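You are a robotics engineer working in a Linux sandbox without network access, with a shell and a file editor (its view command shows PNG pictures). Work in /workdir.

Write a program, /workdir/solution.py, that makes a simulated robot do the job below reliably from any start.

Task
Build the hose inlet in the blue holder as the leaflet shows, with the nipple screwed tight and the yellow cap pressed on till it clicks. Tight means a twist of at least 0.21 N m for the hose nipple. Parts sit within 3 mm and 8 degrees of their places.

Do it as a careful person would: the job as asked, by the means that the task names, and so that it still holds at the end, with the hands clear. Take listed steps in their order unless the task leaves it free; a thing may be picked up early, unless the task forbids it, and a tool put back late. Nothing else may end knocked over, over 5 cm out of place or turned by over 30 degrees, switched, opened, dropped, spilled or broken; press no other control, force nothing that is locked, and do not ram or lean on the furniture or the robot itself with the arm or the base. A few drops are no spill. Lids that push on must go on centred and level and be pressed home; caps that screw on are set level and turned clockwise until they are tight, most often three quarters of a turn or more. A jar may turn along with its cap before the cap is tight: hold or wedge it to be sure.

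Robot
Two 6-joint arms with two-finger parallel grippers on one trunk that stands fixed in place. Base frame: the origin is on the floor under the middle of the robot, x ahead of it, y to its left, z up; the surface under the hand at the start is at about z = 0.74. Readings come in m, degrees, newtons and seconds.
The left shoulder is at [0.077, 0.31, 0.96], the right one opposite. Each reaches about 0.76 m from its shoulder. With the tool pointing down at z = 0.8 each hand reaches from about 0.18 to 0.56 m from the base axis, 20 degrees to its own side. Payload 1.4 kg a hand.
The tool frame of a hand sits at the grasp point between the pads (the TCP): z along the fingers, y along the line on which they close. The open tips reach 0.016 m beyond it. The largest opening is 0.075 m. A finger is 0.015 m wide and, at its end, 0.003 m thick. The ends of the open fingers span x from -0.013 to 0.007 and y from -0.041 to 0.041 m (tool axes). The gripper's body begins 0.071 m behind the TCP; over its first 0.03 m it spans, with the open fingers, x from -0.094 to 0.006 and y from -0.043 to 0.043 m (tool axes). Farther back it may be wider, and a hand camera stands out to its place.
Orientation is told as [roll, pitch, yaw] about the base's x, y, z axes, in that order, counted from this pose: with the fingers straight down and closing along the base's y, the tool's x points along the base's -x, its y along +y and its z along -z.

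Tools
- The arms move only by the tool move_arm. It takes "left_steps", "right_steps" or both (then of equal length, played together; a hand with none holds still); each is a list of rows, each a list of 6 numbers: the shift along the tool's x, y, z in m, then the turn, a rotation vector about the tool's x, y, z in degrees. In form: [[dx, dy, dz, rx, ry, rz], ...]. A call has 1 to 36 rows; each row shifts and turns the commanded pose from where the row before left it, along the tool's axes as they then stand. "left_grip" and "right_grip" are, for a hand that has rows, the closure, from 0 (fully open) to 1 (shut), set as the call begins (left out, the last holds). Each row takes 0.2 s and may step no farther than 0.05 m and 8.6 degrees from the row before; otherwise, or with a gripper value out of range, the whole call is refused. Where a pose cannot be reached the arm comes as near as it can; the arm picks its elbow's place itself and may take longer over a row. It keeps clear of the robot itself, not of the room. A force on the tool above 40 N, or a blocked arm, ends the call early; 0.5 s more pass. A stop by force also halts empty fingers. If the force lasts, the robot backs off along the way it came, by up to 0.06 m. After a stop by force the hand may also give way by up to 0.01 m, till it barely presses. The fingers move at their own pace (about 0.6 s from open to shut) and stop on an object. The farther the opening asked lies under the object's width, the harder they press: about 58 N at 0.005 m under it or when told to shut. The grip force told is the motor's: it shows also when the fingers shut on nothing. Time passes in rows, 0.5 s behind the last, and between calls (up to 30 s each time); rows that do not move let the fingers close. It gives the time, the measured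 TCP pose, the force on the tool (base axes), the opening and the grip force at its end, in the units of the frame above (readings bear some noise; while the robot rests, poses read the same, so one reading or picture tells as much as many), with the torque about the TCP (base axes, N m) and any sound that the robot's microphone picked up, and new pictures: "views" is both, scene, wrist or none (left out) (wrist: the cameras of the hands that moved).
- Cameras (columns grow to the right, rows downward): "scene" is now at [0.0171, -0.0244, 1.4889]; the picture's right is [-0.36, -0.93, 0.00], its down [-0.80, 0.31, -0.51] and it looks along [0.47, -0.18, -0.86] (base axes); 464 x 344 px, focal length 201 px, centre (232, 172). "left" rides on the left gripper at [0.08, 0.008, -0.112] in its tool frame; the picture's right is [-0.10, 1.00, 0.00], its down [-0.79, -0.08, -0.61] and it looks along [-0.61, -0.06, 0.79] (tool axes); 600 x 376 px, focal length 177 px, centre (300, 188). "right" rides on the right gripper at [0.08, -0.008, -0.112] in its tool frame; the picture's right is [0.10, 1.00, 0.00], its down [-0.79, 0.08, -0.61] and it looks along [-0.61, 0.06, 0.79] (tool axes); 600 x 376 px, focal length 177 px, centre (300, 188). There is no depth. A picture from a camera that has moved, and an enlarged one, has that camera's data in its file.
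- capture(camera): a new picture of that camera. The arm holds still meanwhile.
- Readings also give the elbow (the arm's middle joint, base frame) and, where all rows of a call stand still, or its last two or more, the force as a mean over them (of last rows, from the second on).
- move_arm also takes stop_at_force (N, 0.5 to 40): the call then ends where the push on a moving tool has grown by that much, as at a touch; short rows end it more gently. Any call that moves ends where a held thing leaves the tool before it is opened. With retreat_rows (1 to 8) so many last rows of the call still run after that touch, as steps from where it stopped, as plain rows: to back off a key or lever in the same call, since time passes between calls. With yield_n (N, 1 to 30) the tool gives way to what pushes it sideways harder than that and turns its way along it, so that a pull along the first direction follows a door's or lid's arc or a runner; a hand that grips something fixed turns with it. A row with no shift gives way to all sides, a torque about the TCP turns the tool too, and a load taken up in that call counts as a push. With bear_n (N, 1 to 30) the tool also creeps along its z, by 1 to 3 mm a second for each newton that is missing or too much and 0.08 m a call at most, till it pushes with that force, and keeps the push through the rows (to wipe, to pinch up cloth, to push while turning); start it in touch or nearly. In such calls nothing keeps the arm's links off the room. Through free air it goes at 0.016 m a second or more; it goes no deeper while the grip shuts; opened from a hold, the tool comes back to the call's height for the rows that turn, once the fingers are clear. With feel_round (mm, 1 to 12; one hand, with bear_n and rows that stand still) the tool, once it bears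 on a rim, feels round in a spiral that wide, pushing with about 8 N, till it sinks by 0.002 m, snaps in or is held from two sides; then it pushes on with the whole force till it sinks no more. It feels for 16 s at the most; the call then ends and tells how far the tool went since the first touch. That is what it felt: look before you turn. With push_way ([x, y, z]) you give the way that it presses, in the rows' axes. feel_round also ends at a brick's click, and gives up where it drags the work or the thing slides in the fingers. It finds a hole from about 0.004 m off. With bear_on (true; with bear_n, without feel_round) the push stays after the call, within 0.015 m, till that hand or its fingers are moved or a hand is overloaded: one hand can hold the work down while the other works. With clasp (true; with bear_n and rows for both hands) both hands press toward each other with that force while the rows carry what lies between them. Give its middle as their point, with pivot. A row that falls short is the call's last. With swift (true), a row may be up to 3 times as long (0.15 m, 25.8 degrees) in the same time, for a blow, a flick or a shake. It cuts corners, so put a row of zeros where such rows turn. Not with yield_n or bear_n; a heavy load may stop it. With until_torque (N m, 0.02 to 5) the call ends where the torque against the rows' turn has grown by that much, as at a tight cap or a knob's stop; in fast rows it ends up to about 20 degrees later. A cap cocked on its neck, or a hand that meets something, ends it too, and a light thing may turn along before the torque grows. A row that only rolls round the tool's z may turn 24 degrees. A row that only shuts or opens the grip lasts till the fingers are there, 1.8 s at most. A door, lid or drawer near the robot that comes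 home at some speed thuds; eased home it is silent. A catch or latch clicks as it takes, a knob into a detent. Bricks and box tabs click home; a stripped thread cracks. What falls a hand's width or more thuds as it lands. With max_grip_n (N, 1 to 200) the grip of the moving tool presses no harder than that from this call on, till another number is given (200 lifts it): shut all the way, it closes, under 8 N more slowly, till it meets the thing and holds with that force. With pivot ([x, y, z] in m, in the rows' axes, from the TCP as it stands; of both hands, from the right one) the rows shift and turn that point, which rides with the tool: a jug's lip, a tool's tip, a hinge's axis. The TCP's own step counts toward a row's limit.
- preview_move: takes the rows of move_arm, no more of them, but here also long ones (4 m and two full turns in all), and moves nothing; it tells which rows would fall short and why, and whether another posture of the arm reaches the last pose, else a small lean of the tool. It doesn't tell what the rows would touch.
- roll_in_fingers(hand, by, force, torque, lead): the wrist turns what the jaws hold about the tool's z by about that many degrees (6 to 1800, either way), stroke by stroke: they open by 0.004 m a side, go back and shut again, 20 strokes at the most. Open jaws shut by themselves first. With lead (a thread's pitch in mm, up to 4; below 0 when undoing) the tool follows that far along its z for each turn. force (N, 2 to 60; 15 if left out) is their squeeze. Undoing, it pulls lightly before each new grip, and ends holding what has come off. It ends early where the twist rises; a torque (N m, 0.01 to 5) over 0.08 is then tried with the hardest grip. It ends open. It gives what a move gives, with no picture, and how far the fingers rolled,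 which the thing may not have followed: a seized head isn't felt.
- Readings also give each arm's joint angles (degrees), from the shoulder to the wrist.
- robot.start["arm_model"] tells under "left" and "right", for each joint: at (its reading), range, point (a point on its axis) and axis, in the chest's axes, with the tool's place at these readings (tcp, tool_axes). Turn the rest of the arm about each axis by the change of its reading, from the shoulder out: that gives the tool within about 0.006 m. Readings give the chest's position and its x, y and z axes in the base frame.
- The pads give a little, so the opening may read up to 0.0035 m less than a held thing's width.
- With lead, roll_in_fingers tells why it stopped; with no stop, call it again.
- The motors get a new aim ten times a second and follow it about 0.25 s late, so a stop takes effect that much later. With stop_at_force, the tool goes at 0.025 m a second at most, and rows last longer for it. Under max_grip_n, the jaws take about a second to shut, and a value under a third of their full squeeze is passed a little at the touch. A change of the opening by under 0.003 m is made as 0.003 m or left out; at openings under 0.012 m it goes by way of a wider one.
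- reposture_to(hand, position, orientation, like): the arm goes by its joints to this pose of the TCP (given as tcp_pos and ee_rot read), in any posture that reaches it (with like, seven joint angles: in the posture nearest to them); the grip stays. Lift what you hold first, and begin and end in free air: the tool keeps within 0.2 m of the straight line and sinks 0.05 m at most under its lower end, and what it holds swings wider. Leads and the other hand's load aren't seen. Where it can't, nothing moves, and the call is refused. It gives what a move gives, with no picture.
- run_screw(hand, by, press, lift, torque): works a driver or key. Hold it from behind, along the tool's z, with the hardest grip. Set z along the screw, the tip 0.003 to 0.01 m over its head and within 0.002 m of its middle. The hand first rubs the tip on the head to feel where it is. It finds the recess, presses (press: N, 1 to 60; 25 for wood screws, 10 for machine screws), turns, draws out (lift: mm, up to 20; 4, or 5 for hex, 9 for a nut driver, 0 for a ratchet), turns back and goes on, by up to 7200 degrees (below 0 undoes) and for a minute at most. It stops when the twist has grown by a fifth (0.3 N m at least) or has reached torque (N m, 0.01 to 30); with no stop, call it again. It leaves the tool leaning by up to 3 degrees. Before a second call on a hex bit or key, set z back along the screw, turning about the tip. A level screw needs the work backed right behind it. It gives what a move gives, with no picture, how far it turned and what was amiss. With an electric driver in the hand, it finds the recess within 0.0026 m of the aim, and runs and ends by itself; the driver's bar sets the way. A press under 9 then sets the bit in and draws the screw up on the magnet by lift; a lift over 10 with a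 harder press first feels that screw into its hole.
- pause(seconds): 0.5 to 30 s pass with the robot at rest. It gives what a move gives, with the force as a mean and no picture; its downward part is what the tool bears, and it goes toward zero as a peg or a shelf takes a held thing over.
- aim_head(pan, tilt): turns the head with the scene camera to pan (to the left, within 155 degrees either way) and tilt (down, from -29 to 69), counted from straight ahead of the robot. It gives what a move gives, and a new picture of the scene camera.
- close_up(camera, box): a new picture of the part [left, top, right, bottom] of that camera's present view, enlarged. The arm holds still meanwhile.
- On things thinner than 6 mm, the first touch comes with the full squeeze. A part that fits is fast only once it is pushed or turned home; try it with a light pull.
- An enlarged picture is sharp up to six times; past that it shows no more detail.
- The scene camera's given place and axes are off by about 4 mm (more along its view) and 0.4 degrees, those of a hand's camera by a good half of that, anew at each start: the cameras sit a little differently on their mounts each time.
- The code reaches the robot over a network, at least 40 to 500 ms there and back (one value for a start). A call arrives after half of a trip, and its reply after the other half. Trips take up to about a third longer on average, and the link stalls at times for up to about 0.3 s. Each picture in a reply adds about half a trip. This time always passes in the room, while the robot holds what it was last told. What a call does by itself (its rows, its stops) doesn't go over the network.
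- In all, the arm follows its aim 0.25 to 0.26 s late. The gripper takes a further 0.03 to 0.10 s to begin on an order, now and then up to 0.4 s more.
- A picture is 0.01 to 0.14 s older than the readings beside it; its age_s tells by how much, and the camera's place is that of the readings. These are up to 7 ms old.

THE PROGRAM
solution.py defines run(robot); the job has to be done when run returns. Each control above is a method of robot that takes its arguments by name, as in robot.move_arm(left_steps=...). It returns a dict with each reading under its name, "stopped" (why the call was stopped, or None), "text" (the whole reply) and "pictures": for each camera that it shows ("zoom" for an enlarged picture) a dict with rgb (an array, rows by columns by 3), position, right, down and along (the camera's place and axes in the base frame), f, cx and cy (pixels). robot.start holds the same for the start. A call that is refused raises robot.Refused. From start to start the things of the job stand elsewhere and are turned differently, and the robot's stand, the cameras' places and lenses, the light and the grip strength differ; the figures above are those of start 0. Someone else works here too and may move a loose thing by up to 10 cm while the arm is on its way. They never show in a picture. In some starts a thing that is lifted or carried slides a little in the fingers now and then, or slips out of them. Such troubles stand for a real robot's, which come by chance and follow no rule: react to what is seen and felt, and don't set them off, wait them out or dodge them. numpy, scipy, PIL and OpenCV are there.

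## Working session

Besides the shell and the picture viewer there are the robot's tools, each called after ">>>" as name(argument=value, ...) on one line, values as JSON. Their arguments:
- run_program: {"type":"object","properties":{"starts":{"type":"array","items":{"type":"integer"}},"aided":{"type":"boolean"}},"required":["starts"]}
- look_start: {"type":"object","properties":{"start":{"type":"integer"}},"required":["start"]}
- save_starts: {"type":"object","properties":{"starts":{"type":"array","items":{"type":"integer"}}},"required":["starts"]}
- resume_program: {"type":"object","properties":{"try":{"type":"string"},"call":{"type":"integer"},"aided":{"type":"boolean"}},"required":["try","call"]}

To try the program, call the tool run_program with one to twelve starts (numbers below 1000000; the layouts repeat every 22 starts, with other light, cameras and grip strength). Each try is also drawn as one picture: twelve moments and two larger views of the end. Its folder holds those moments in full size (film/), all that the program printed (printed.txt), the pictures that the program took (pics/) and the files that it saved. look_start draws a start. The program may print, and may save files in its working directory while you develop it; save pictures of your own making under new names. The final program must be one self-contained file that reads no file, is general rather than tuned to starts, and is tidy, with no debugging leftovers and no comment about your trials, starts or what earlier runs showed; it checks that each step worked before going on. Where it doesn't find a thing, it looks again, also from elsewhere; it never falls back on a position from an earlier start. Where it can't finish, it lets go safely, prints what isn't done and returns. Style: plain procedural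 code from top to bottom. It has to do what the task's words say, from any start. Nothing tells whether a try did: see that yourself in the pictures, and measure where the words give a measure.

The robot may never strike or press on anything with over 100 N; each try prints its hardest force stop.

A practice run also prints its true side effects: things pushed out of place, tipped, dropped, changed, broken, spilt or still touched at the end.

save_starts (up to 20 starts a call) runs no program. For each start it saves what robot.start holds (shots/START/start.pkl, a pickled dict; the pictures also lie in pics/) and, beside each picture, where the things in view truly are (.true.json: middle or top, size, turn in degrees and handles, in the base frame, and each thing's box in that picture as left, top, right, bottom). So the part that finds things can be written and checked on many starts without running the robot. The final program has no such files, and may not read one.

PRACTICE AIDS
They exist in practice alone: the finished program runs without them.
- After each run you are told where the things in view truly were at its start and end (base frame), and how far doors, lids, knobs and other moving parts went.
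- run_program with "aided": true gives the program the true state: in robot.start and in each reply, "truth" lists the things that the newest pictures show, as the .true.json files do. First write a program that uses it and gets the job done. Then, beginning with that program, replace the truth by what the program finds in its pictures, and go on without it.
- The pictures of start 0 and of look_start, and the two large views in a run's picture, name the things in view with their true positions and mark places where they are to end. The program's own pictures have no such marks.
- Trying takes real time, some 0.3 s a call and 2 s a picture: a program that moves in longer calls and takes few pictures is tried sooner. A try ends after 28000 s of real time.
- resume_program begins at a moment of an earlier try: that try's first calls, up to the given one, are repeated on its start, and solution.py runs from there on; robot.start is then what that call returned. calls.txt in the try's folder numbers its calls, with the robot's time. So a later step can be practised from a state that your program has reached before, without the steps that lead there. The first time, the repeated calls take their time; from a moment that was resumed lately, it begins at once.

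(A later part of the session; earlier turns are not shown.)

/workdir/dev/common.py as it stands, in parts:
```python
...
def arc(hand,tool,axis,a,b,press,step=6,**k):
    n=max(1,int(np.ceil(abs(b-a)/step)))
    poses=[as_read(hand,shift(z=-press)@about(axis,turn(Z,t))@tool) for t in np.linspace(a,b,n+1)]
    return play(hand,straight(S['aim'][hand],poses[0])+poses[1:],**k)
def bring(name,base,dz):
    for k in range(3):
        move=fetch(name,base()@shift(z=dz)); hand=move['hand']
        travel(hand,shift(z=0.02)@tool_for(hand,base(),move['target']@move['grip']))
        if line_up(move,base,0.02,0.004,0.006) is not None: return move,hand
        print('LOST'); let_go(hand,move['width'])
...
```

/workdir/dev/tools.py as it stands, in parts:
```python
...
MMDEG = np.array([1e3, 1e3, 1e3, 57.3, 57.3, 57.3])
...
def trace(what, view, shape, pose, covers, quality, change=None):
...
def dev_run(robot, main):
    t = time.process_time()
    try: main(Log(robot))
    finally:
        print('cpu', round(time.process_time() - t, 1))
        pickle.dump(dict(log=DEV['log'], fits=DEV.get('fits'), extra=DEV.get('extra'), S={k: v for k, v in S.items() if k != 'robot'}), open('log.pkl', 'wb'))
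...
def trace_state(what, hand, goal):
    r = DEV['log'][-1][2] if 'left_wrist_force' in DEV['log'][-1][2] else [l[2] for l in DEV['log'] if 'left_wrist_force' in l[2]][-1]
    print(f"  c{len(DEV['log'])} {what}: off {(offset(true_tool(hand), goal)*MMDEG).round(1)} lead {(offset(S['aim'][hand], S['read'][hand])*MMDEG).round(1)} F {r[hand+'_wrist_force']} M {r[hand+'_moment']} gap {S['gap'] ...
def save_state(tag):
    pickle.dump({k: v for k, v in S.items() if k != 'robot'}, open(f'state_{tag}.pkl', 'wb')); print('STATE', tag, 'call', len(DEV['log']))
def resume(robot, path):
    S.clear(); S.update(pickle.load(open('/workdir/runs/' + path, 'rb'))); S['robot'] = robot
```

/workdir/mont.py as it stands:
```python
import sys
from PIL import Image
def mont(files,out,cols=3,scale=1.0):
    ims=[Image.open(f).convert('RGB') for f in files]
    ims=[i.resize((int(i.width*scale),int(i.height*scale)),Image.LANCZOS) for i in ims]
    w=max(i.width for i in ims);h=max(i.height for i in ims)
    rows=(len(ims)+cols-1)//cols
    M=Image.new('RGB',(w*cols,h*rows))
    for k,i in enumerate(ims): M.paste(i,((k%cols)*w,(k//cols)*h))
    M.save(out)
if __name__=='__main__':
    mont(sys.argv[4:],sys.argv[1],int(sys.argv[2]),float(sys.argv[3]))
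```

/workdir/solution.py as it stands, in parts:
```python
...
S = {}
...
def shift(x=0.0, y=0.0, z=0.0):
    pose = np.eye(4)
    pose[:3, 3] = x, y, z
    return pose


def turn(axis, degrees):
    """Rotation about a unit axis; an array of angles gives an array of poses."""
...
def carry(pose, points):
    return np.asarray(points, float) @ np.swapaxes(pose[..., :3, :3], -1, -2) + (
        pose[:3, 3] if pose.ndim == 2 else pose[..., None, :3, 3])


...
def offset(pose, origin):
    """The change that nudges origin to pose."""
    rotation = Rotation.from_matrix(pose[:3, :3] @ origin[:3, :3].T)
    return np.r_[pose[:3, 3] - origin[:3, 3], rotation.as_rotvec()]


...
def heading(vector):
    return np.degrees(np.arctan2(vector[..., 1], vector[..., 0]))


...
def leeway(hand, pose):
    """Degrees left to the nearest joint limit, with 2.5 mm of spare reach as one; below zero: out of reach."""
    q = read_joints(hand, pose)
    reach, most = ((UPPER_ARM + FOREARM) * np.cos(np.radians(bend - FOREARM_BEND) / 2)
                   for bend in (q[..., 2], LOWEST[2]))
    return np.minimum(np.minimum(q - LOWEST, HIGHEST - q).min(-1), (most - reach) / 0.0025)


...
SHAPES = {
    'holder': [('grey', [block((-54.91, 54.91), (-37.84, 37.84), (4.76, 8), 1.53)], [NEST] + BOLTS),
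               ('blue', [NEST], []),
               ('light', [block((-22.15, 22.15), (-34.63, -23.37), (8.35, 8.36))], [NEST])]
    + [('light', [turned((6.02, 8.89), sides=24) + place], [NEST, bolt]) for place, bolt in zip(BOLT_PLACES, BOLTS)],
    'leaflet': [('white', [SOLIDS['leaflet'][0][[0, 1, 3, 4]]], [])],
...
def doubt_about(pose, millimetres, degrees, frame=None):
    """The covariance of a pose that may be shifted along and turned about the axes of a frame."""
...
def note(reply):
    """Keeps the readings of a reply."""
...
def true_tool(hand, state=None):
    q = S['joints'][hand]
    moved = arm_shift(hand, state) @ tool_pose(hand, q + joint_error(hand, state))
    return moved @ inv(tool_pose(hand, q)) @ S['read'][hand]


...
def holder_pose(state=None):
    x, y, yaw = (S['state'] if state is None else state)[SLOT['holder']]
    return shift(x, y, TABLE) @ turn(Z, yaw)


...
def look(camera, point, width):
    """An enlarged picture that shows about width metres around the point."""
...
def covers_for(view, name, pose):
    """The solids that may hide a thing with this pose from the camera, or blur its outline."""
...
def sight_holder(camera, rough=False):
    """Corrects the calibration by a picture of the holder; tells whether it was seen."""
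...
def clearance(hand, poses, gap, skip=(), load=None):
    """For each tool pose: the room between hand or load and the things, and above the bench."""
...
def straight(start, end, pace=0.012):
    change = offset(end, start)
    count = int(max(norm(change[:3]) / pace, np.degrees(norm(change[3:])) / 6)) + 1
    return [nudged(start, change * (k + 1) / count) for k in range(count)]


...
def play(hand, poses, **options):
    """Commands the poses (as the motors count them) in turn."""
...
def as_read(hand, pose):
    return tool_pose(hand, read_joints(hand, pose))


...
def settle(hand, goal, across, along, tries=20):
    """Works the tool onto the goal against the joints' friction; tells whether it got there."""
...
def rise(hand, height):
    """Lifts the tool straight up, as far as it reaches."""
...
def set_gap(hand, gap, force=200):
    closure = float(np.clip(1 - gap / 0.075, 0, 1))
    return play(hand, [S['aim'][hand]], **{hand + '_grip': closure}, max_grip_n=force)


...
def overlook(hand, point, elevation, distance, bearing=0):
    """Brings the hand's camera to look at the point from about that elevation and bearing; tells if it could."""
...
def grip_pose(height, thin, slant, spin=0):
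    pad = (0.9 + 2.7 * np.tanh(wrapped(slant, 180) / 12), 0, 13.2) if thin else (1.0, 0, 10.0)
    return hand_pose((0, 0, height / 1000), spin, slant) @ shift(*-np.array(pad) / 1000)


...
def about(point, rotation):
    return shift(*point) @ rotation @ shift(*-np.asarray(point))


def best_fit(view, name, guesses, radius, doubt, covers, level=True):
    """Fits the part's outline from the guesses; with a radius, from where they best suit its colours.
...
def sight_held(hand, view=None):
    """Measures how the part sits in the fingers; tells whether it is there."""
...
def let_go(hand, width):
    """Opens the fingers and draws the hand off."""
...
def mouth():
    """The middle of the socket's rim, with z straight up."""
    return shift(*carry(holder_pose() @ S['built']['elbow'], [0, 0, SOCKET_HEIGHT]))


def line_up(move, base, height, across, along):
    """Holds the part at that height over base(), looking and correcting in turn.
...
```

View /tmp/a.png

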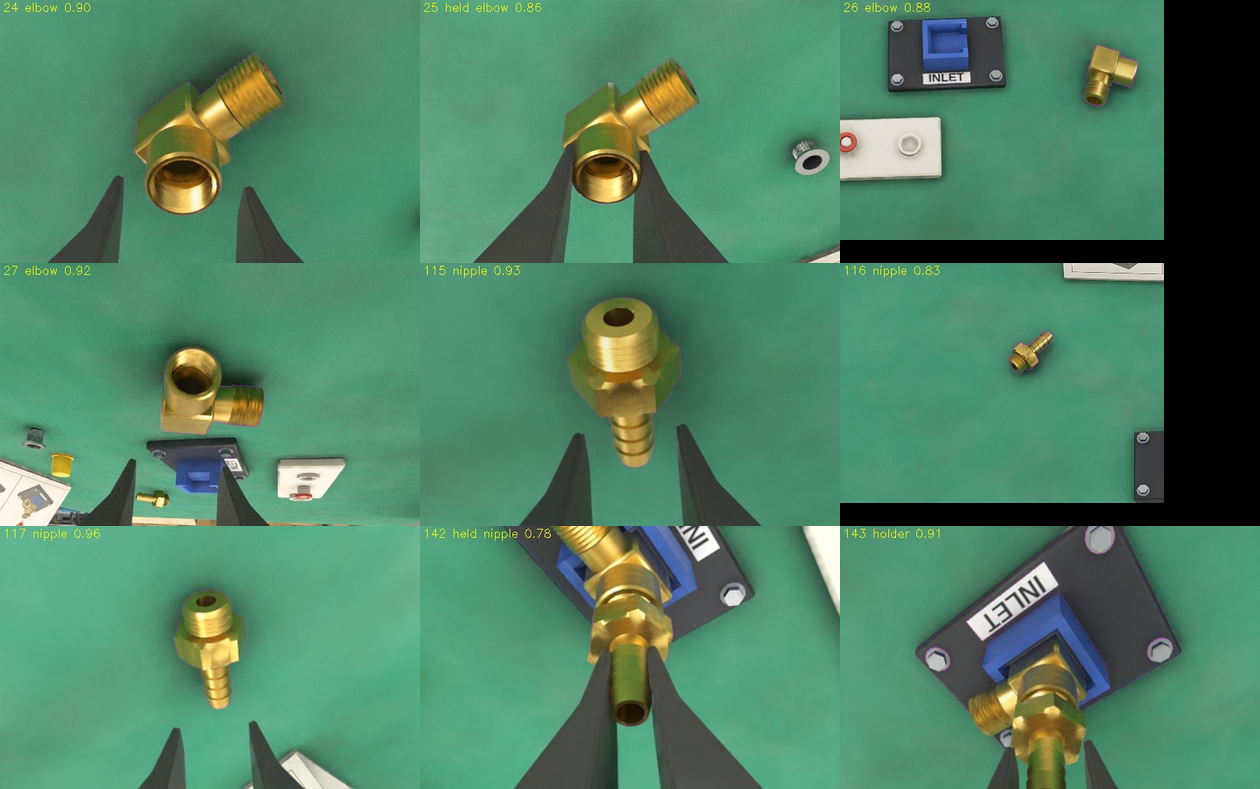

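```bash
cd /workdir && cat > dev/exp11.py <<'E'
def see_nipple(hand):
    last=holder_pose()@S['built']['nipple']
    view=look(hand,carry(last,[0,0,0.026]),0.08); covers=covers_for(view,'nipple',last)
    up=shift(*mouth()[:2,3],last[2,3])
    q,pose=best_fit(view,'nipple',[up@turn(Z,y) for y in range(0,60,10)],0,lambda s:doubt_about(s,(0.6,0.6,1.5),(1.5,1.5,8)),covers)
    trace('nipple',view,SHAPES['nipple'],pose,covers,q)
    rel=inv(mouth())@pose
    print('   NIPPLE',(rel[:3,3]*1000).round(2),'tilt',(rel[:2,2]*57.3).round(1),'yaw',round(heading(rel[:3,0])%60,1))
    if q>0.5: S['built']['nipple']=inv(holder_pose())@pose
    return rel[2,3]
def main(robot):
    resume(robot,'024_start2/state_nipple_in.pkl'); hand=S['hand']; note(robot.start) if hand+'_tcp_pos' in robot.start else None
    tool=S['tool']; axis=mouth()[:3,3]; A=np.arange(-180,181,5)
    P=np.array([about(axis,turn(Z,a))@shift(z=-0.006)@tool for a in A]); ok=(leeway(hand,P)>3)&(clearance(hand,P,0.026,list(S['built']))[0]>0.005)
    print(A[ok]); a0,a1=30,-90; end=S['end']
    h=see_nipple(hand)
    for k in range(10):
        arc(hand,tool,axis,end,a0,-h,step=8)
        sight_holder(hand); h=see_nipple(hand); axis=mouth()[:3,3]
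        g=shift(z=h)@about(axis,turn(Z,a0))@tool
        settle(hand,g,0.001,0.0015,6); set_gap(hand,0,40); trace_state('grip',hand,g)
        for a in range(a0,a1,-30):
            r=arc(hand,tool,axis,a,a-30,-h+0.004,until_torque=0.3); trace_state(f'a{a-30}',hand,shift(z=h)@about(axis,turn(Z,a-30))@tool); end=a-30
            if r['stopped']: break
        set_gap(hand,0.026); h=see_nipple(hand)
        if r['stopped']: break
    S['end']=end; save_state('tight')
def run(robot): dev_run(robot,main)
E
cat src/*.py dev/tools.py dev/common.py dev/exp11.py > solution.py
```

```text
(no output)
```

>>> resume_program(try="024_start2", call=519)

```text
start 2: the program ran to its end; ended at 811 s after 111 calls; force stops 0; side effects: none; picture: runs/025_start2/film.png
truly, at the start (base frame, m): inlet elbow middle [0.512, -0.115, 0.761], turned 78.0 degrees; mesh strainer middle [0.571, -0.092, 0.747], turned 23.0 degrees; fibre gasket middle [0.354, 0.09, 0.761], turned -91.0 degrees; hose nipple middle [0.574, 0.178, 0.753], turned 48.0 degrees; dust cap middle [0.6, -0.017, 0.75], turned -152.0 degrees; inlet parts board middle [0.354, 0.09, 0.751], turned -91.0 degrees
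truly, at the end (base frame, m): inlet elbow middle [0.45, -0.013, 0.781], turned -92.0 degrees; mesh strainer middle [0.451, 0.0, 0.783], turned 30.0 degrees; fibre gasket middle [0.451, 0.001, 0.792], turned -14.0 degrees; hose nipple middle [0.45, 0.0, 0.82], turned 98.0 degrees; dust cap middle [0.6, -0.017, 0.75], turned -152.0 degrees; inlet parts board middle [0.354, 0.09, 0.751], turned -91.0 degrees; leaflet middle [0.773, -0.085, 0.873], turned -95.0 degrees
grees)']
  c94 grip: off [ 1.2  3.6 -0.7 -0.1  0.3 -6.4] lead [ 3.3 -1.2  0.2 -0.1 -0.6 -0.1] F [-0.1, -1.0, 0.1] M [0.02, 0.0, 0.01] gap 0.0118 grip 31.3
  c95 move_arm None ['left hand out of reach, approached as far as the arm can: row 1 (row 1: joint 6 at its end (1 is at the shoulder); short by 0.004 m and 3.0 degrees)']
  c95 a0: off [ 1.1  3.8 -0.7 -0.1  0.3 23.6] lead [0. 0. 0. 0. 0. 0.] F [-0.3, -0.6, -0.1] M [0.01, 0.01, -0.03] gap 0.0118 grip 31.2
  c96 a-30: off [ 1.8  1.  -0.8 -0.4 -0.2  0.4] lead [-1.7 -1.1 -3.2  0.4  0.2 -0.4] F [-5.6, 3.2, 0.0] M [0.01, 0.02, 0.03] gap 0.0118 grip 31.3
  c97 a-60: off [ 2.2 -0.3 -0.4 -0.7 -0.4  0.9] lead [-2.3  0.1 -3.9  0.7  0.4 -0.9] F [-2.4, 1.5, -0.3] M [0.03, 0.01, 0.06] gap 0.0118 grip 31.3
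  c98 a-90: off [ 4.2 -1.1  0.  -0.8 -0.5  0.6] lead [-4.2  1.  -4.3  0.8  0.5 -0.6] F [6.0, -4.1, 1.2] M [0.05, 0.08, 0.05] gap 0.0118 grip 31.2
  [28] c100 nipple left q=0.97 
   NIPPLE [ 0.38 -0.08 -7.36] tilt [0.3 0.2] yaw 58.7
  c101 move_arm None ['left hand out of reach, approached as far as the arm can: row 16 (row 16: joint 6 at its end (1 is at the shoulder); short by 0.001 m and 7.0 degrees)']
  [29] c102 holder left q=0.96 [ 0.4 -0.5  0.2 -0.2 -0.1 -0. ]
  [30] c103 nipple left q=1.00 
   NIPPLE [-0.11 -0.29 -8.36] tilt [ 0.1 -0.1] yaw 59.5
  c104 move_arm None ['left hand out of reach, approached as far as the arm can: row 1 (row 1: joint 6 at its end (1 is at the shoulder); short by 0.004 m and 5.0 degrees)']
  c105 grip: off [ 0.6  3.2  1.  -0.3  0.2 -6.5] lead [ 3.3 -0.6  0.3  0.  -0.4 -0. ] F [-0.7, -1.0, -0.7] M [0.01, 0.0, 0.03] gap 0.0118 grip 31.0
  c106 move_arm None ['left hand out of reach, approached as far as the arm can: row 1 (row 1: joint 6 at its end (1 is at the shoulder); short by 0.004 m and 3.0 degrees)']
  c106 a0: off [ 0.6  3.3  1.1 -0.2  0.3 23.6] lead [0. 0. 0. 0. 0. 0.] F [0.2, 0.3, 0.1] M [0.05, 0.01, -0.02] gap 0.0118 grip 31.3
  c107 a-30: off [ 2.2  0.9  0.5 -0.3  0.1  0.6] lead [-2.2 -1.  -4.4  0.3 -0.1 -0.6] F [-3.1, 2.7, 0.8] M [0.05, 0.0, 0.03] gap 0.0118 grip 30.6
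  c108 a-60: off [ 3.1  0.6  1.  -0.5 -0.2  0.4] lead [-3.2 -0.7 -5.1  0.5  0.2 -0.4] F [0.7, -1.5, 0.7] M [0.06, 0.08, 0.04] gap 0.0118 grip 31.4
  c109 a-90: off [ 3.  -1.1  0.7 -0.7 -0.   0.7] lead [-3.1  1.  -4.8  0.7 -0.  -0.7] F [-3.2, 2.5, 0.4] M [0.07, 0.03, 0.04] gap 0.0118 grip 31.0
  [31] c111 nipple left q=0.90 
   NIPPLE [-0.06 -0.4  -7.95] tilt [ 0.1 -0.1] yaw 4.5
STATE tight call 111
cpu 7.6
```

```bash
cd /workdir && grep -v "out of reach\|holder\|nipple left" runs/025_start2/printed.txt | cut -c1-150 | sed 's/lead \[[^]]*\]//' | head -70;  R=runs/025_start2; python mont.py /tmp/a.png 3 0.7 $R/fit_001.jpg $R/fit_003.jpg $R/fit_004.jpg $R/fit_028.jpg $R/fit_030.jpg $R/fit_031.jpg
```

```text
[-180 -175 -170 -165 -160 -155 -150 -145 -140 -135 -130 -125 -120 -115 -110 -105 -100  -95  -90  -85  -80  -75  -70  -65  -60  -55  -50  -45  -40  -35
   15   20  145  150  155  160  165  170  175  180]
   NIPPLE [ 0.08 -0.34 -3.15] tilt [ 0.2 -0.4] yaw 45.7
   NIPPLE [-0.45 -0.3  -3.71] tilt [-0.   0.1] yaw 44.7
  c6 grip: off [ 0.3  2.4 -1.3 -0.   0.4 -6.5]  F [0.4, -0.2, 0.3] M [0.01, 0.01, 0.06] gap 0.0118 grip 35.6
  c7 a0: off [ 0.5  2.7 -1.4  0.1  0.4 23.5]  F [1.5, -0.7, 0.5] M [-0.01, 0.02, -0.01] gap 0.0118 grip 36.2
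  c8 a-30: off [ 1.1  0.8 -0.8 -0.5 -0.2  0.4]  F [3.2, -2.4, 0.6] M [0.12, 0.08, 0.06] gap 0.0118 grip 35.5
  c9 a-60: off [ 1.1  0.1 -1.1 -0.7 -0.6  0.8]  F [-0.6, 0.9, -0.4] M [0.05, 0.02, 0.05] gap 0.0118 grip 35.3
  c10 a-90: off [ 1.9 -0.8 -0.3 -1.1 -0.6  0.7]  F [5.1, -4.8, 1.4] M [0.01, 0.04, 0.07] gap 0.0118 grip 36.1
   NIPPLE [-0.04 -0.61 -3.32] tilt [ 0.2 -0.2] yaw 53.9
   NIPPLE [-0.09 -0.31 -3.75] tilt [0.1 0.1] yaw 53.9
  c17 grip: off [ 0.6  3.5  0.9 -0.4  0.1 -6.5]  F [4.2, -2.5, -0.3] M [0.04, -0.02, 0.02] gap 0.0118 grip 33.0
  c18 a0: off [ 0.6  4.1  0.5 -0.3  0.2 23.5]  F [0.3, -1.2, -0.1] M [0.06, 0.0, 0.04] gap 0.0118 grip 33.1
  c19 a-30: off [ 1.5  1.   0.1 -0.4 -0.2  0.7]  F [-1.9, 1.6, 0.3] M [0.0, 0.02, 0.02] gap 0.0118 grip 32.9
  c20 a-60: off [ 2.5 -0.4  0.1 -0.7 -0.1  0.7]  F [-2.8, 2.4, 0.6] M [0.01, -0.01, 0.11] gap 0.0118 grip 33.2
  c21 a-90: off [ 2.6 -2.6  1.  -0.8 -0.5  0.5]  F [5.0, -4.5, 1.7] M [0.04, 0.08, 0.04] gap 0.0118 grip 32.7
   NIPPLE [-0.02 -0.46 -3.41] tilt [ 0.  -0.7] yaw 5.4
   NIPPLE [ 0.09 -0.29 -4.37] tilt [0. 0.] yaw 1.5
  c28 grip: off [ 0.7  2.8  1.1 -0.   0.4 -6.6]  F [-1.0, 0.9, 0.8] M [0.0, -0.04, -0.02] gap 0.0118 grip 33.7
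  c29 a0: off [ 0.9  3.   1.3  0.1  0.4 23.6]  F [0.2, -0.6, -0.1] M [0.03, -0.04, -0.03] gap 0.0118 grip 33.3
  c30 a-30: off [ 1.6  0.3  1.  -0.6 -0.3  0.3]  F [0.8, 0.4, 1.0] M [0.08, 0.07, 0.05] gap 0.0118 grip 33.5
  c31 a-60: off [ 1.9 -0.8  1.1 -0.7 -0.5  0.5]  F [-1.9, 1.2, -0.2] M [0.01, 0.01, 0.04] gap 0.0118 grip 32.7
  c32 a-90: off [ 3.  -1.   1.  -0.9 -0.5  0.7]  F [1.2, -2.2, -0.1] M [0.0, 0.05, 0.09] gap 0.0118 grip 33.4
   NIPPLE [-0.18 -0.41 -4.14] tilt [ 0.  -0.6] yaw 10.6
   NIPPLE [-0.03 -0.18 -5.18] tilt [0.  0.1] yaw 8.2
  c39 grip: off [ 0.5  1.9 -0.3 -0.2  0.4 -6.6]  F [-0.9, -0.7, 0.0] M [0.04, -0.04, 0.0] gap 0.0116 grip 36.0
  c40 a0: off [ 0.8  2.4 -0.3 -0.1  0.5 23.4]  F [0.1, 0.3, -0.6] M [-0.02, 0.0, 0.0] gap 0.0116 grip 36.6
  c41 a-30: off [ 1.   0.5 -0.4 -0.5 -0.3  0.7]  F [1.5, -2.1, 1.7] M [0.08, 0.06, 0.08] gap 0.0116 grip 36.4
  c42 a-60: off [ 0.9 -0.3 -0.9 -0.8 -0.1  1. ]  F [-5.0, 4.1, 0.2] M [-0.01, 0.01, -0.03] gap 0.0116 grip 36.3
  c43 a-90: off [ 1.3 -1.6  0.5 -0.8 -0.6  0.6]  F [5.8, -4.3, 1.1] M [0.05, 0.09, 0.06] gap 0.0116 grip 36.3
   NIPPLE [-0.35 -0.6  -4.97] tilt [ 0.3 -0.7] yaw 15.2
   NIPPLE [-0.06 -0.3  -5.61] tilt [0.1 0.3] yaw 17.6
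  c50 grip: off [ 0.9  2.   0.4 -0.2  0.4 -6.5]  F [-1.7, 0.0, -0.6] M [-0.04, 0.02, 0.01] gap 0.0118 grip 33.0
  c51 a0: off [ 1.4  2.5  0.9 -0.4  0.4 23.5]  F [4.4, -3.5, 0.1] M [0.1, 0.02, 0.08] gap 0.0118 grip 33.0
  c52 a-30: off [ 0.5 -0.4 -0.  -0.1 -0.2  0.5]  F [1.3, -0.9, 0.0] M [0.07, 0.03, 0.02] gap 0.0118 grip 32.6
  c53 a-60: off [ 1.4 -1.3  0.5 -0.5 -0.4  0.4]  F [4.3, -4.0, 2.1] M [0.06, 0.1, 0.06] gap 0.0118 grip 32.9
  c54 a-90: off [ 1.  -1.6  0.  -0.6 -0.5  0.5]  F [-5.0, 3.7, 0.5] M [-0.03, -0.02, 0.01] gap 0.0118 grip 32.5
   NIPPLE [-0.29 -0.74 -5.3 ] tilt [ 0.  -0.6] yaw 22.6
   NIPPLE [-0.05 -0.16 -6.2 ] tilt [0.2 0.1] yaw 26.6
  c61 grip: off [ 0.4  2.6 -0.7 -0.3  0.4 -6.6]  F [-2.5, 2.1, -1.0] M [0.01, -0.01, 0.03] gap 0.0118 grip 33.3
  c62 a0: off [ 0.4  2.9 -0.4 -0.1  0.4 23.4]  F [-1.4, -0.4, 0.5] M [-0.01, 0.01, 0.03] gap 0.0118 grip 33.4
  c63 a-30: off [ 0.5 -0.2 -0.9 -0.5 -0.2  0.8]  F [-4.3, 2.5, 0.0] M [0.02, 0.04, 0.07] gap 0.0118 grip 32.8
  c64 a-60: off [ 1.7 -0.8 -0.4 -0.9 -0.5  0.8]  F [1.9, -1.4, 1.9] M [0.1, 0.06, 0.06] gap 0.0118 grip 33.0
  c65 a-90: off [ 1.4 -2.7  0.2 -1.  -0.7  0.6]  F [4.3, -3.8, 1.7] M [0.1, 0.06, 0.07] gap 0.0118 grip 33.0
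   NIPPLE [-0.22 -0.81 -5.49] tilt [-0.8 -0.8] yaw 27.8
   NIPPLE [ 0.03 -0.31 -6.72] tilt [ 0.1 -0. ] yaw 34.2
  c72 grip: off [ 0.6  2.3 -1.  -0.1  0.3 -6.7]  F [0.6, -1.1, 0.1] M [0.03, 0.01, 0.01] gap 0.0118 grip 33.0
  c73 a0: off [ 0.5  2.5 -1.1 -0.1  0.3 23.3]  F [-1.1, 1.1, 0.3] M [-0.01, 0.01, 0.03] gap 0.0118 grip 33.4
  c74 a-30: off [ 2.   1.2 -1.8 -0.2 -0.2  0.7]  F [-6.1, 4.3, 0.2] M [-0.02, 0.0, 0.07] gap 0.0118 grip 33.5
  c75 a-60: off [ 2.5 -0.3 -0.7 -0.6 -0.6  0.8]  F [3.9, -3.8, 1.1] M [0.08, 0.05, 0.09] gap 0.0118 grip 33.2
  c76 a-90: off [ 2.6 -1.8 -0.7 -0.8 -0.5  0.8]  F [3.2, -3.9, 1.7] M [0.07, 0.03, 0.06] gap 0.0118 grip 32.9
   NIPPLE [-0.22 -0.83 -6.31] tilt [-0.1 -0.3] yaw 42.7
   NIPPLE [ 0.1  -0.3  -7.37] tilt [-0.   0.2] yaw 42.3
  c83 grip: off [ 0.5  2.1  0.5 -0.3  0.4 -6.5]  F [0.1, -1.5, -0.2] M [0.03, -0.05, 0.02] gap 0.0116 grip 35.8
  c84 a0: off [ 0.4  2.2  0.5 -0.1  0.5 23.5]  F [0.1, 0.0, 0.8] M [0.03, 0.02, 0.0] gap 0.0116 grip 36.1
  c85 a-30: off [ 1.4  1.  -0.2 -0.3 -0.1  0.4]  F [-4.3, 3.1, -0.7] M [0.02, 0.03, 0.06] gap 0.0116 grip 36.0
  c86 a-60: off [ 2.4 -0.2  0.9 -0.7 -0.3  0.7]  F [4.2, -3.8, 2.0] M [0.05, 0.06, 0.01] gap 0.0116 grip 36.2
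  c87 a-90: off [ 2.7 -0.1 -0.1 -0.8 -0.4  0.8]  F [-6.7, 2.8, -0.2] M [0.01, -0.04, 0.05] gap 0.0116 grip 35.3
   NIPPLE [-0.03 -0.58 -7.07] tilt [ 0.  -0.2] yaw 51.2
   NIPPLE [ 0.09 -0.13 -7.94] tilt [-0.1 -0. ] yaw 50.5
  c94 grip: off [ 1.2  3.6 -0.7 -0.1  0.3 -6.4]  F [-0.1, -1.0, 0.1] M [0.02, 0.0, 0.01] gap 0.0118 grip 31.3
  c95 a0: off [ 1.1  3.8 -0.7 -0.1  0.3 23.6]  F [-0.3, -0.6, -0.1] M [0.01, 0.01, -0.03] gap 0.0118 grip 31.2
  c96 a-30: off [ 1.8  1.  -0.8 -0.4 -0.2  0.4]  F [-5.6, 3.2, 0.0] M [0.01, 0.02, 0.03] gap 0.0118 grip 31.3
  c97 a-60: off [ 2.2 -0.3 -0.4 -0.7 -0.4  0.9]  F [-2.4, 1.5, -0.3] M [0.03, 0.01, 0.06] gap 0.0118 grip 31.3
  c98 a-90: off [ 4.2 -1.1  0.  -0.8 -0.5  0.6]  F [6.0, -4.1, 1.2] M [0.05, 0.08, 0.05] gap 0.0118 grip 31.2
   NIPPLE [ 0.38 -0.08 -7.36] tilt [0.3 0.2] yaw 58.7
   NIPPLE [-0.11 -0.29 -8.36] tilt [ 0.1 -0.1] yaw 59.5
  c105 grip: off [ 0.6  3.2  1.  -0.3  0.2 -6.5]  F [-0.7, -1.0, -0.7] M [0.01, 0.0, 0.03] gap 0.0118 grip 31.0
  c106 a0: off [ 0.6  3.3  1.1 -0.2  0.3 23.6]  F [0.2, 0.3, 0.1] M [0.05, 0.01, -0.02] gap 0.0118 grip 31.3
  c107 a-30: off [ 2.2  0.9  0.5 -0.3  0.1  0.6]  F [-3.1, 2.7, 0.8] M [0.05, 0.0, 0.03] gap 0.0118 grip 30.6
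```

View /tmp/a.png

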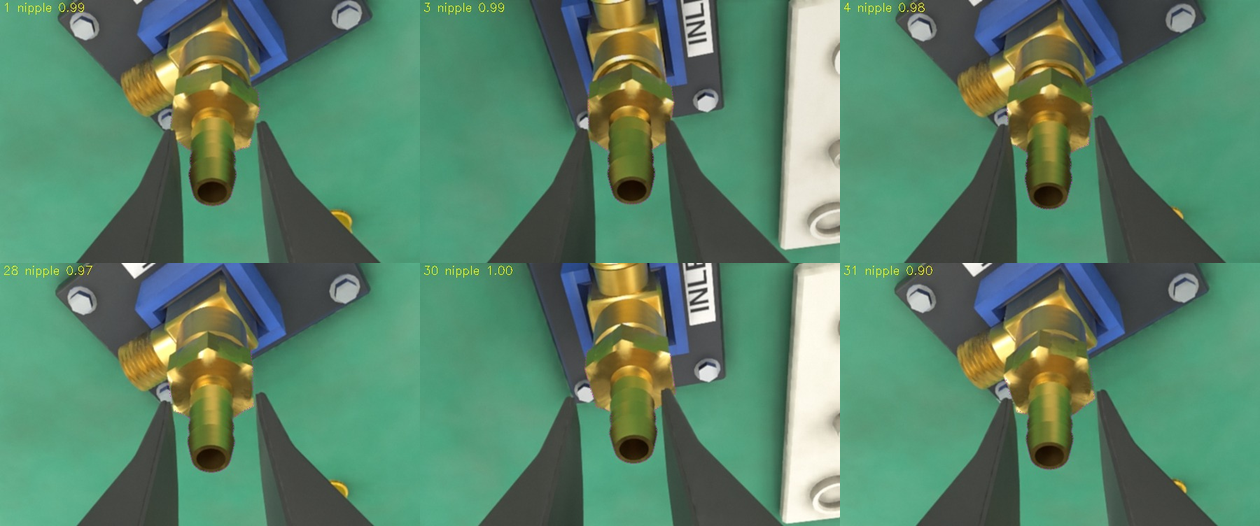

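```bash
cd /workdir && tail -2 runs/025_start2/calls.txt && python - <<'E'
s=open('dev/exp11.py').read()
a=s.index('def main')
open('dev/see.py','w').write(s[:a])
open('dev/exp12.py','w').write('''def main(robot):
    resume(robot,'025_start2/state_tight.pkl'); hand=S['hand']
    tool=S['tool']; axis=mouth()[:3,3]; a0,a1=10,-100; end=S['end']
    h=-0.0088
    for k in range(5):
        arc(hand,tool,axis,end,a0,-h,step=8)
        sight_holder(hand); h=see_nipple(hand); axis=mouth()[:3,3]
        g=shift(z=h)@about(axis,turn(Z,a0))@tool
        settle(hand,g,0.001,0.0015,6); set_gap(hand,0,[40,40,40,200,200][k]); trace_state('grip',hand,g)
        for a in range(a0,a1,-10):
            r=arc(hand,tool,axis,a,a-10,-h+0.001,step=3); trace_state(f'a{a-10}',hand,shift(z=h)@about(axis,turn(Z,a-10))@tool); end=a-10
            if r['stopped'] or r[hand+'_moment'][2]>0.45: break
        arc(hand,tool,axis,end,end+3,-h,step=3); end+=3
        set_gap(hand,0.026); see_nipple(hand); S['end']=end; save_state(f'tight{k}')
        if r['stopped'] or r[hand+'_moment'][2]>0.45: break
def run(robot): dev_run(robot,main)
''')
E
cat src/*.py dev/tools.py dev/common.py dev/see.py dev/exp12.py > solution.py
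```

```text
629 811.1 s move_arm
630 811.3 s close_up
```

>>> resume_program(try="025_start2", call=630)

```text
start 2: the program ran to its end; ended at 961 s after 110 calls; force stops 0; side effects: none; picture: runs/026_start2/film.png
truly, at the start (base frame, m): inlet elbow middle [0.512, -0.115, 0.761], turned 78.0 degrees; mesh strainer middle [0.571, -0.092, 0.747], turned 23.0 degrees; fibre gasket middle [0.354, 0.09, 0.761], turned -91.0 degrees; hose nipple middle [0.574, 0.178, 0.753], turned 48.0 degrees; dust cap middle [0.6, -0.017, 0.75], turned -152.0 degrees; inlet parts board middle [0.354, 0.09, 0.751], turned -91.0 degrees
truly, at the end (base frame, m): inlet elbow middle [0.45, -0.012, 0.781], turned -92.0 degrees; hose nipple middle [0.45, 0.0, 0.819], turned 25.0 degrees; dust cap middle [0.6, -0.017, 0.75], turned -152.0 degrees; inlet parts board middle [0.354, 0.09, 0.751], turned -91.0 degrees; leaflet middle [0.773, -0.085, 0.873], turned -95.0 degrees
2  0.9 -2. ] F [-1.0, 1.0, 1.7] M [0.08, 0.06, 0.2] gap 0.0116 grip 55.2
  c84 a-90: off [ 5.7 -3.2  1.7 -1.4 -0.9  1.7] lead [-5.7  3.1 -3.3  1.5  0.8 -1.6] F [-1.9, 1.9, 0.7] M [0.09, 0.04, 0.22] gap 0.0116 grip 54.9
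  c85 a-100: off [ 5.  -4.1  2.1 -1.9 -1.1  2.2] lead [-5.1  4.  -3.8  1.9  1.  -2.1] F [1.5, -1.7, 1.5] M [0.04, 0.05, 0.23] gap 0.0114 grip 54.8
  [12] c88 nipple left q=0.94 
   NIPPLE [ 0.25  0.13 -8.87] tilt [ 0.3 -0.1] yaw 56.1
STATE tight3 call 88
  [13] c90 holder left q=0.99 [ 0.  -0.9  0.2 -0.1 -0.  -0.1]
  [14] c91 nipple left q=0.97 
   NIPPLE [ 0.02  0.18 -9.25] tilt [-0.1 -0.1] yaw 56.8
  c96 grip: off [-0.7  0.5  0.   0.  -0.1  0. ] lead [-3.  -0.3  5.5  0.2  0.3 -0.1] F [0.5, -1.0, 0.6] M [0.02, 0.0, -0.01] gap 0.0116 grip 55.4
  c97 a0: off [-0.7 -0.7 -0.4 -0.3  0.3  1.2] lead [ 0.7  0.7 -0.7  0.4 -0.4 -1.2] F [3.4, -2.5, 1.5] M [0.02, 0.14, 0.19] gap 0.0116 grip 55.4
  c98 a-10: off [-0.5  0.5 -0.9 -0.5  0.3  1.8] lead [ 0.5 -0.5 -0.2  0.5 -0.5 -1.8] F [-2.5, 1.1, 0.6] M [0.06, 0.09, 0.18] gap 0.0116 grip 55.0
  c99 a-20: off [ 0.1  0.8 -0.6 -0.4  0.3  1.4] lead [-0.2 -0.9 -0.4  0.4 -0.4 -1.3] F [-1.0, 1.4, 0.7] M [0.05, 0.08, 0.16] gap 0.0116 grip 54.6
  c100 a-30: off [ 0.6  0.8 -0.6 -0.6  0.2  1.9] lead [-0.7 -0.9 -0.5  0.6 -0.3 -1.9] F [-5.7, 3.9, 1.4] M [0.06, 0.05, 0.22] gap 0.0116 grip 55.2
  c101 a-40: off [ 1.6  0.5  0.2 -0.4 -0.2  1.8] lead [-1.7 -0.6 -1.4  0.5  0.1 -1.8] F [2.3, -2.4, 1.7] M [0.16, 0.11, 0.22] gap 0.0116 grip 55.4
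  c102 a-50: off [ 2.5 -0.1  0.4 -0.5 -0.5  2. ] lead [-2.5  0.  -1.6  0.6  0.4 -2. ] F [5.0, -2.9, 1.9] M [0.21, 0.12, 0.18] gap 0.0116 grip 55.6
  c103 a-60: off [ 3.7  0.   0.1 -0.8 -0.8  2.1] lead [-3.7 -0.2 -1.5  0.9  0.6 -2.1] F [0.8, -0.6, 2.2] M [0.11, 0.1, 0.23] gap 0.0116 grip 55.0
  c104 a-70: off [ 4.  -0.9  0.5 -0.9 -0.9  1.9] lead [-4.   0.8 -1.9  0.9  0.8 -1.9] F [2.1, -2.7, 2.3] M [0.09, 0.03, 0.27] gap 0.0116 grip 54.6
  c105 a-80: off [ 5.  -1.1  0.1 -0.9 -0.9  2.3] lead [-5.1  1.  -1.5  1.   0.8 -2.3] F [-5.0, 3.9, 0.7] M [0.04, -0.03, 0.28] gap 0.0116 grip 55.2
  c106 a-90: off [ 5.5 -3.5  0.5 -1.1 -1.3  1.5] lead [-5.6  3.4 -2.1  1.2  1.2 -1.5] F [2.4, -2.7, 1.7] M [0.08, 0.04, 0.21] gap 0.0116 grip 54.7
  c107 a-100: off [ 5.7 -3.6  0.4 -1.7 -1.4  2.2] lead [-5.8  3.5 -2.1  1.8  1.2 -2.2] F [2.5, -2.7, 1.2] M [0.07, 0.08, 0.27] gap 0.0116 grip 55.2
  [15] c110 nipple left q=0.97 
   NIPPLE [-0.02 -0.26 -9.06] tilt [ 0.3 -0.1] yaw 53.8
STATE tight4 call 110
cpu 3.9
```

```bash
cd /workdir && grep -v "out of reach\|holder\|nipple left" runs/026_start2/printed.txt | sed 's/off \[[^]]*\] //' | awk '/NIPPLE|STATE|crack|sound/{print ""; print; next} {match($0,/M \[[^]]*\]/); m=substr($0,RSTART,RLENGTH); n=split(m,a,","); match($0,/lead \[[^]]*\]/); l=substr($0,RSTART,RLENGTH-1); k=split(l,b," "); printf "%s%s(%s) ", $2, a[3], b[k]} END{print ""}' | grep -v '^$' | cut -c1-260; ls runs/026_start2; cat runs/026_start2/printed.txt | grep -i "stopp\|crack\|click"
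```

```text
   NIPPLE [-0.07 -0.22 -8.93] tilt [0.2 0.1] yaw 6.9
grip: 0.0](-0.2) a0: 0.06](-0.3) a-10: 0.0](-0.5) a-20: 0.02](-0.2) a-30: 0.04](-0.5) a-40: 0.02](-0.7) a-50: 0.11](-1.) a-60: 0.12](-1.5) a-70: 0.16](-1.5) a-80: 0.14](-1.2) a-90: 0.21](-1.5) a-100: 0.12](-1.1) 
   NIPPLE [ 0.13 -0.21 -8.45] tilt [ 0.2 -0.2] yaw 4.5
STATE tight0 call 23
   NIPPLE [ 0.28 -0.15 -8.88] tilt [0.1 0.2] yaw 4.5
grip: 0.02](-0.3) a0: 0.12](-1.2) a-10: 0.16](-1.3) a-20: 0.14](-1.4) a-30: 0.13](-1.2) a-40: 0.11](-1.4) a-50: 0.14](-1.4) a-60: 0.16](-1.2) a-70: 0.16](-1.8) a-80: 0.16](-1.3) a-90: 0.24](-1.6) a-100: 0.14](-1.5) 
   NIPPLE [ 0.19 -0.08 -8.64] tilt [0.4 0.6] yaw 57.5
STATE tight1 call 46
   NIPPLE [ 0.27 -0.05 -9.23] tilt [0.1 0.1] yaw 1.7
grip: -0.02](-0.3) a0: 0.14](-1.) a-10: 0.16](-1.2) a-20: 0.15](-1.2) a-30: 0.13](-1.4) a-40: 0.1](-1.2) a-50: 0.23](-1.8) a-60: 0.02](-1.2) a-70: 0.22](-1.8) a-80: 0.12](-1.3) a-90: 0.2](-1.6) a-100: 0.16](-1.2) 
   NIPPLE [ 0.27 -0.12 -8.37] tilt [0.4 0.2] yaw 56.8
STATE tight2 call 67
   NIPPLE [-0.06  0.3  -9.38] tilt [ 0.  -0.1] yaw 0.4
grip: -0.03](-0.5) a0: 0.17](-1.7) a-10: 0.2](-1.7) a-20: 0.2](-1.4) a-30: 0.23](-2.) a-40: 0.11](-1.5) a-50: 0.21](-2.3) a-60: 0.13](-1.4) a-70: 0.19](-2.1) a-80: 0.2](-2.) a-90: 0.22](-1.6) a-100: 0.23](-2.1) 
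   NIPPLE [ 0.25  0.13 -8.87] tilt [ 0.3 -0.1] yaw 56.1
STATE tight3 call 88
   NIPPLE [ 0.02  0.18 -9.25] tilt [-0.1 -0.1] yaw 56.8
grip: -0.01](-0.1) a0: 0.19](-1.2) a-10: 0.18](-1.8) a-20: 0.16](-1.3) a-30: 0.22](-1.9) a-40: 0.22](-1.8) a-50: 0.18](-2.) a-60: 0.23](-2.1) a-70: 0.27](-1.9) a-80: 0.28](-2.3) a-90: 0.21](-1.5) a-100: 0.27](-2.2) 
   NIPPLE [-0.02 -0.26 -9.06] tilt [ 0.3 -0.1] yaw 53.8
STATE tight4 call 110
3.9() 
calls.txt
film
film.png
fit_001.jpg
fit_002.jpg
fit_003.jpg
fit_004.jpg
fit_005.jpg
fit_006.jpg
fit_007.jpg
fit_008.jpg
fit_009.jpg
fit_010.jpg
fit_011.jpg
fit_012.jpg
fit_013.jpg
fit_014.jpg
fit_015.jpg
log.pkl
pics
printed.txt
solution.py
state_tight0.pkl
state_tight1.pkl
state_tight2.pkl
state_tight3.pkl
state_tight4.pkl
```

```bash
cd /workdir && cat > dev/exp13.py <<'E'
def main(robot):
    resume(robot,'026_start2/state_tight4.pkl'); hand=S['hand']
    tool=S['tool']; axis=mouth()[:3,3]; end=S['end']
    set_gap(hand,0.042)
    arc(hand,tool,axis,end,0,0.009,step=8); sight_holder(hand); see_nipple(hand)
    P=holder_pose()@S['built']['nipple']; P=shift(*P[:3,3])@turn(Z,heading(P[:3,0]))
    c=[P@grip_pose(19,False,5,s) for s in range(30,390,60)]
    c=[g for g in c if leeway(hand,g)>3]
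    g=min(c,key=lambda g:norm(offset(g,true_tool(hand))))
    print(offset(g,true_tool(hand))*MMDEG)
    play(hand,straight(S['aim'][hand],as_read(hand,g)))
    settle(hand,g,0.0007,0.001,8); sight_holder(hand); see_nipple(hand); set_gap(hand,0,200); trace_state('grip',hand,g)
    save_state('hex')
    for a in range(0,-100,-4):
        r=arc(hand,g,axis,a,a-4,0,step=2); trace_state(f'a{a-4}',hand,about(axis,turn(Z,a-4))@g); end=a-4
        if r['stopped'] or 'crack' in r['text']: break
    arc(hand,g,axis,end,end+5,0,step=3)
    set_gap(hand,0.042); see_nipple(hand)
def run(robot): dev_run(robot,main)
E
cat src/*.py dev/tools.py dev/common.py dev/see.py dev/exp13.py > solution.py
```

```text
(no output)
```

>>> resume_program(try="026_start2", call=740)

```text
start 2: the program ran to its end; ended at 991 s after 26 calls; force stops 0; side effects: none; picture: runs/027_start2/film.png
truly, at the start (base frame, m): inlet elbow middle [0.512, -0.115, 0.761], turned 78.0 degrees; mesh strainer middle [0.571, -0.092, 0.747], turned 23.0 degrees; fibre gasket middle [0.354, 0.09, 0.761], turned -91.0 degrees; hose nipple middle [0.574, 0.178, 0.753], turned 48.0 degrees; dust cap middle [0.6, -0.017, 0.75], turned -152.0 degrees; inlet parts board middle [0.354, 0.09, 0.751], turned -91.0 degrees
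truly, at the end (base frame, m): inlet elbow middle [0.444, -0.015, 0.779], turned -93.0 degrees; hose nipple middle [0.408, -0.003, 0.793], turned -13.0 degrees; dust cap middle [0.6, -0.017, 0.75], turned -152.0 degrees; inlet parts board middle [0.354, 0.09, 0.751], turned -91.0 degrees; leaflet middle [0.773, -0.085, 0.873], turned -95.0 degrees
c8 holder left q=0.97 [-0.5 -1.4 -0.2 -0.1  0.1 -0.1]
  [4] c9 nipple left q=1.00 
   NIPPLE [ 0.11 -0.31 -9.27] tilt [0.2 0. ] yaw 55.0
  c10 grip: off [ 0.6  0.2  0.3 -0.2 -0.  -0.2] lead [-3.8  0.4  3.2  0.6  0.7 -0.4] F [1.5, -0.2, -0.3] M [0.04, 0.05, -0.04] gap 0.0252 grip 54.8
STATE hex call 10
  c11 a-4: off [ 0.7  0.8 -0.2 -0.3  0.1  2.3] lead [-0.7 -0.8  0.1  0.4 -0.2 -2.3] F [-2.1, 0.9, 2.2] M [0.07, 0.05, 0.28] gap 0.0252 grip 55.0
  c12 a-8: off [ 0.6  0.5 -0.2 -0.4  0.1  4. ] lead [-0.6 -0.7 -0.   0.6 -0.3 -3.9] F [-2.3, -1.0, 1.0] M [0.12, 0.09, 0.52] gap 0.0252 grip 55.3
  c13 a-12: off [ 1.5 -0.2  0.4 -0.6  0.1  4.5] lead [-1.5  0.1 -0.6  0.8 -0.4 -4.4] F [4.7, -4.2, 2.8] M [0.12, 0.09, 0.59] gap 0.0252 grip 54.8
  c14 a-16: off [ 1.2  0.  -0.3 -0.5  0.4  5.5] lead [-1.2 -0.1  0.2  0.7 -0.8 -5.5] F [-2.2, -0.7, 0.9] M [0.1, 0.02, 0.65] gap 0.0252 grip 55.0
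  c15 a-20: off [ 1.3 -0.2 -0.4 -0.6  0.3  6. ] lead [-1.3  0.   0.1  0.9 -0.6 -6. ] F [-2.4, -0.8, 0.0] M [0.1, 0.05, 0.81] gap 0.0252 grip 55.6
  c16 a-24: off [ 1.6 -0.1 -0.3 -0.8  0.2  6.9] lead [-1.7 -0.  -0.1  1.1 -0.6 -6.8] F [-2.0, -0.1, 1.3] M [0.12, 0.05, 0.92] gap 0.0254 grip 55.7
  c17 a-28: off [ 2.2 -0.4  0.2 -0.9  0.4  6.8] lead [-2.2  0.2 -0.5  1.1 -0.8 -6.7] F [0.6, -1.4, 0.6] M [0.19, 0.04, 1.01] gap 0.0256 grip 55.1
  c18 a-32: off [ 2.9 -0.3 -0.5 -0.8  0.3  6.4] lead [-3.   0.1  0.1  1.1 -0.7 -6.4] F [-4.4, 1.6, 0.3] M [0.05, 0.07, 0.8] gap 0.0264 grip 55.5
  c19 a-36: off [ 3.7 -0.5 -0.1 -0.8 -0.1  5.7] lead [-3.8  0.3 -0.2  1.  -0.2 -5.7] F [-2.1, 0.7, 0.6] M [0.06, 0.09, 0.7] gap 0.0268 grip 55.0
  c20 a-40: off [ 4.8 -1.6  0.2 -1.2 -0.6  5.1] lead [-4.8  1.4 -0.7  1.4  0.3 -5.1] F [-2.3, -0.3, 2.4] M [0.19, 0.1, 0.73] gap 0.0272 grip 54.5
  c21 a-44: off [ 5.1 -1.9  0.1 -1.  -1.   4.7] lead [-5.2  1.7 -0.6  1.2  0.7 -4.6] F [-2.2, 1.3, -1.2] M [0.08, 0.08, 0.55] gap 0.0272 grip 55.2
  c22 a-48: off [ 5.7 -2.2 -0.  -1.2 -1.   6.1] lead [-5.7  2.  -0.6  1.5  0.6 -6. ] F [-1.3, 0.6, 1.5] M [0.13, 0.1, 0.8] gap 0.0272 grip 55.0
  c23 move_arm stopped in row 3 (left hand): the held thing left the tool; the commanded pose is now the measured one ['stopped in row 3 (left hand): the held thing left the tool; the commanded pose is now the measured one']
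  c23 a-52: off [ 5.9  0.3 -1.3 -0.8 -1.1  1.2] lead [0. 0. 0. 0. 0. 0.] F [0.1, -0.4, 1.0] M [0.0, 0.0, -0.01] gap 0.0 grip 41.4
  [5] c26 nipple left q=0.04 
   NIPPLE [-0.03 -0.09 -9.29] tilt [-0.1 -0.3] yaw 1.6
cpu 1.1
```

```bash
cd /workdir && ls runs/027_start2/film; python mont.py /tmp/a.png 3 0.8 runs/027_start2/fit_00[245].jpg
```

```text
00_811s.png
01_811s.png
02_854s.png
03_854s.png
04_854s.png
05_900s.png
06_900s.png
07_948s.png
08_948s.png
09_948s.png
10_991s.png
11_991s.png
```

View /tmp/a.png

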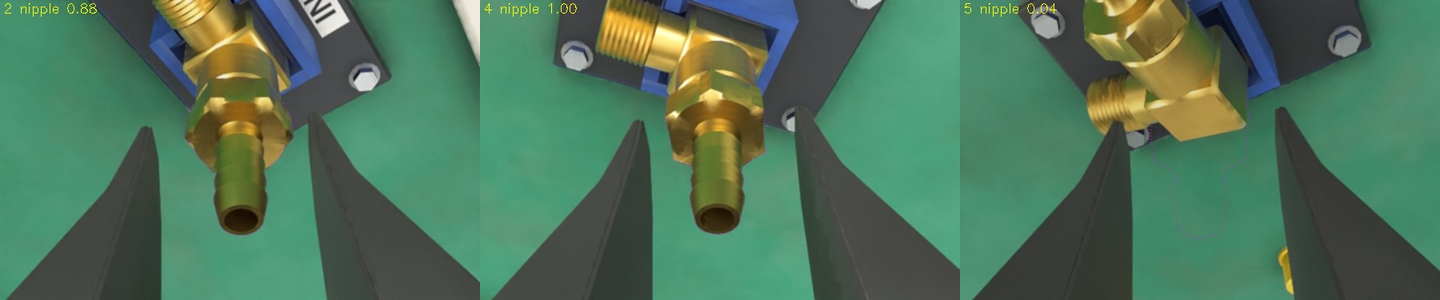

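```bash
cd /workdir && cat > dev/exp14.py <<'E'
def barb(): return shift(*carry(holder_pose()@S['built']['nipple'],[0,0,0.052]))
def main(robot):
    resume(robot,'026_start2/state_tight4.pkl'); hand=S['hand']
    rise(hand,0.05)
    move,hand=bring('cap',barb,-0.012); see_nipple(hand)
    tool=line_up(move,barb,0.003,0.0007,0.002); S['move']=move; S['tool']=tool; S['hand']=hand; save_state('cap_above')
    for d in (2,5,8,11,14,17,20,24,28,32,36,40):
        r=play(hand,straight(S['aim'][hand],shift(z=-0.003 if d<21 else -0.004)@S['aim'][hand],0.001)); trace_state(f'd{d}',hand,tool)
        if d%2==0: sight_held(hand); print('    cap',(inv(barb())@true_tool(hand)@S['held'][hand][1])[:3,3]*1000)
        if r['stopped'] or 'click' in r['text']: break
    play(hand,straight(S['aim'][hand],S['read'][hand])); let_go(hand,0.019)
    overlook(hand,barb()[:3,3],35,0.17); sight_holder(hand); see_nipple(hand)
def run(robot): dev_run(robot,main)
E
cat src/*.py dev/tools.py dev/common.py dev/see.py dev/exp14.py > solution.py
```

```text
(no output)
```

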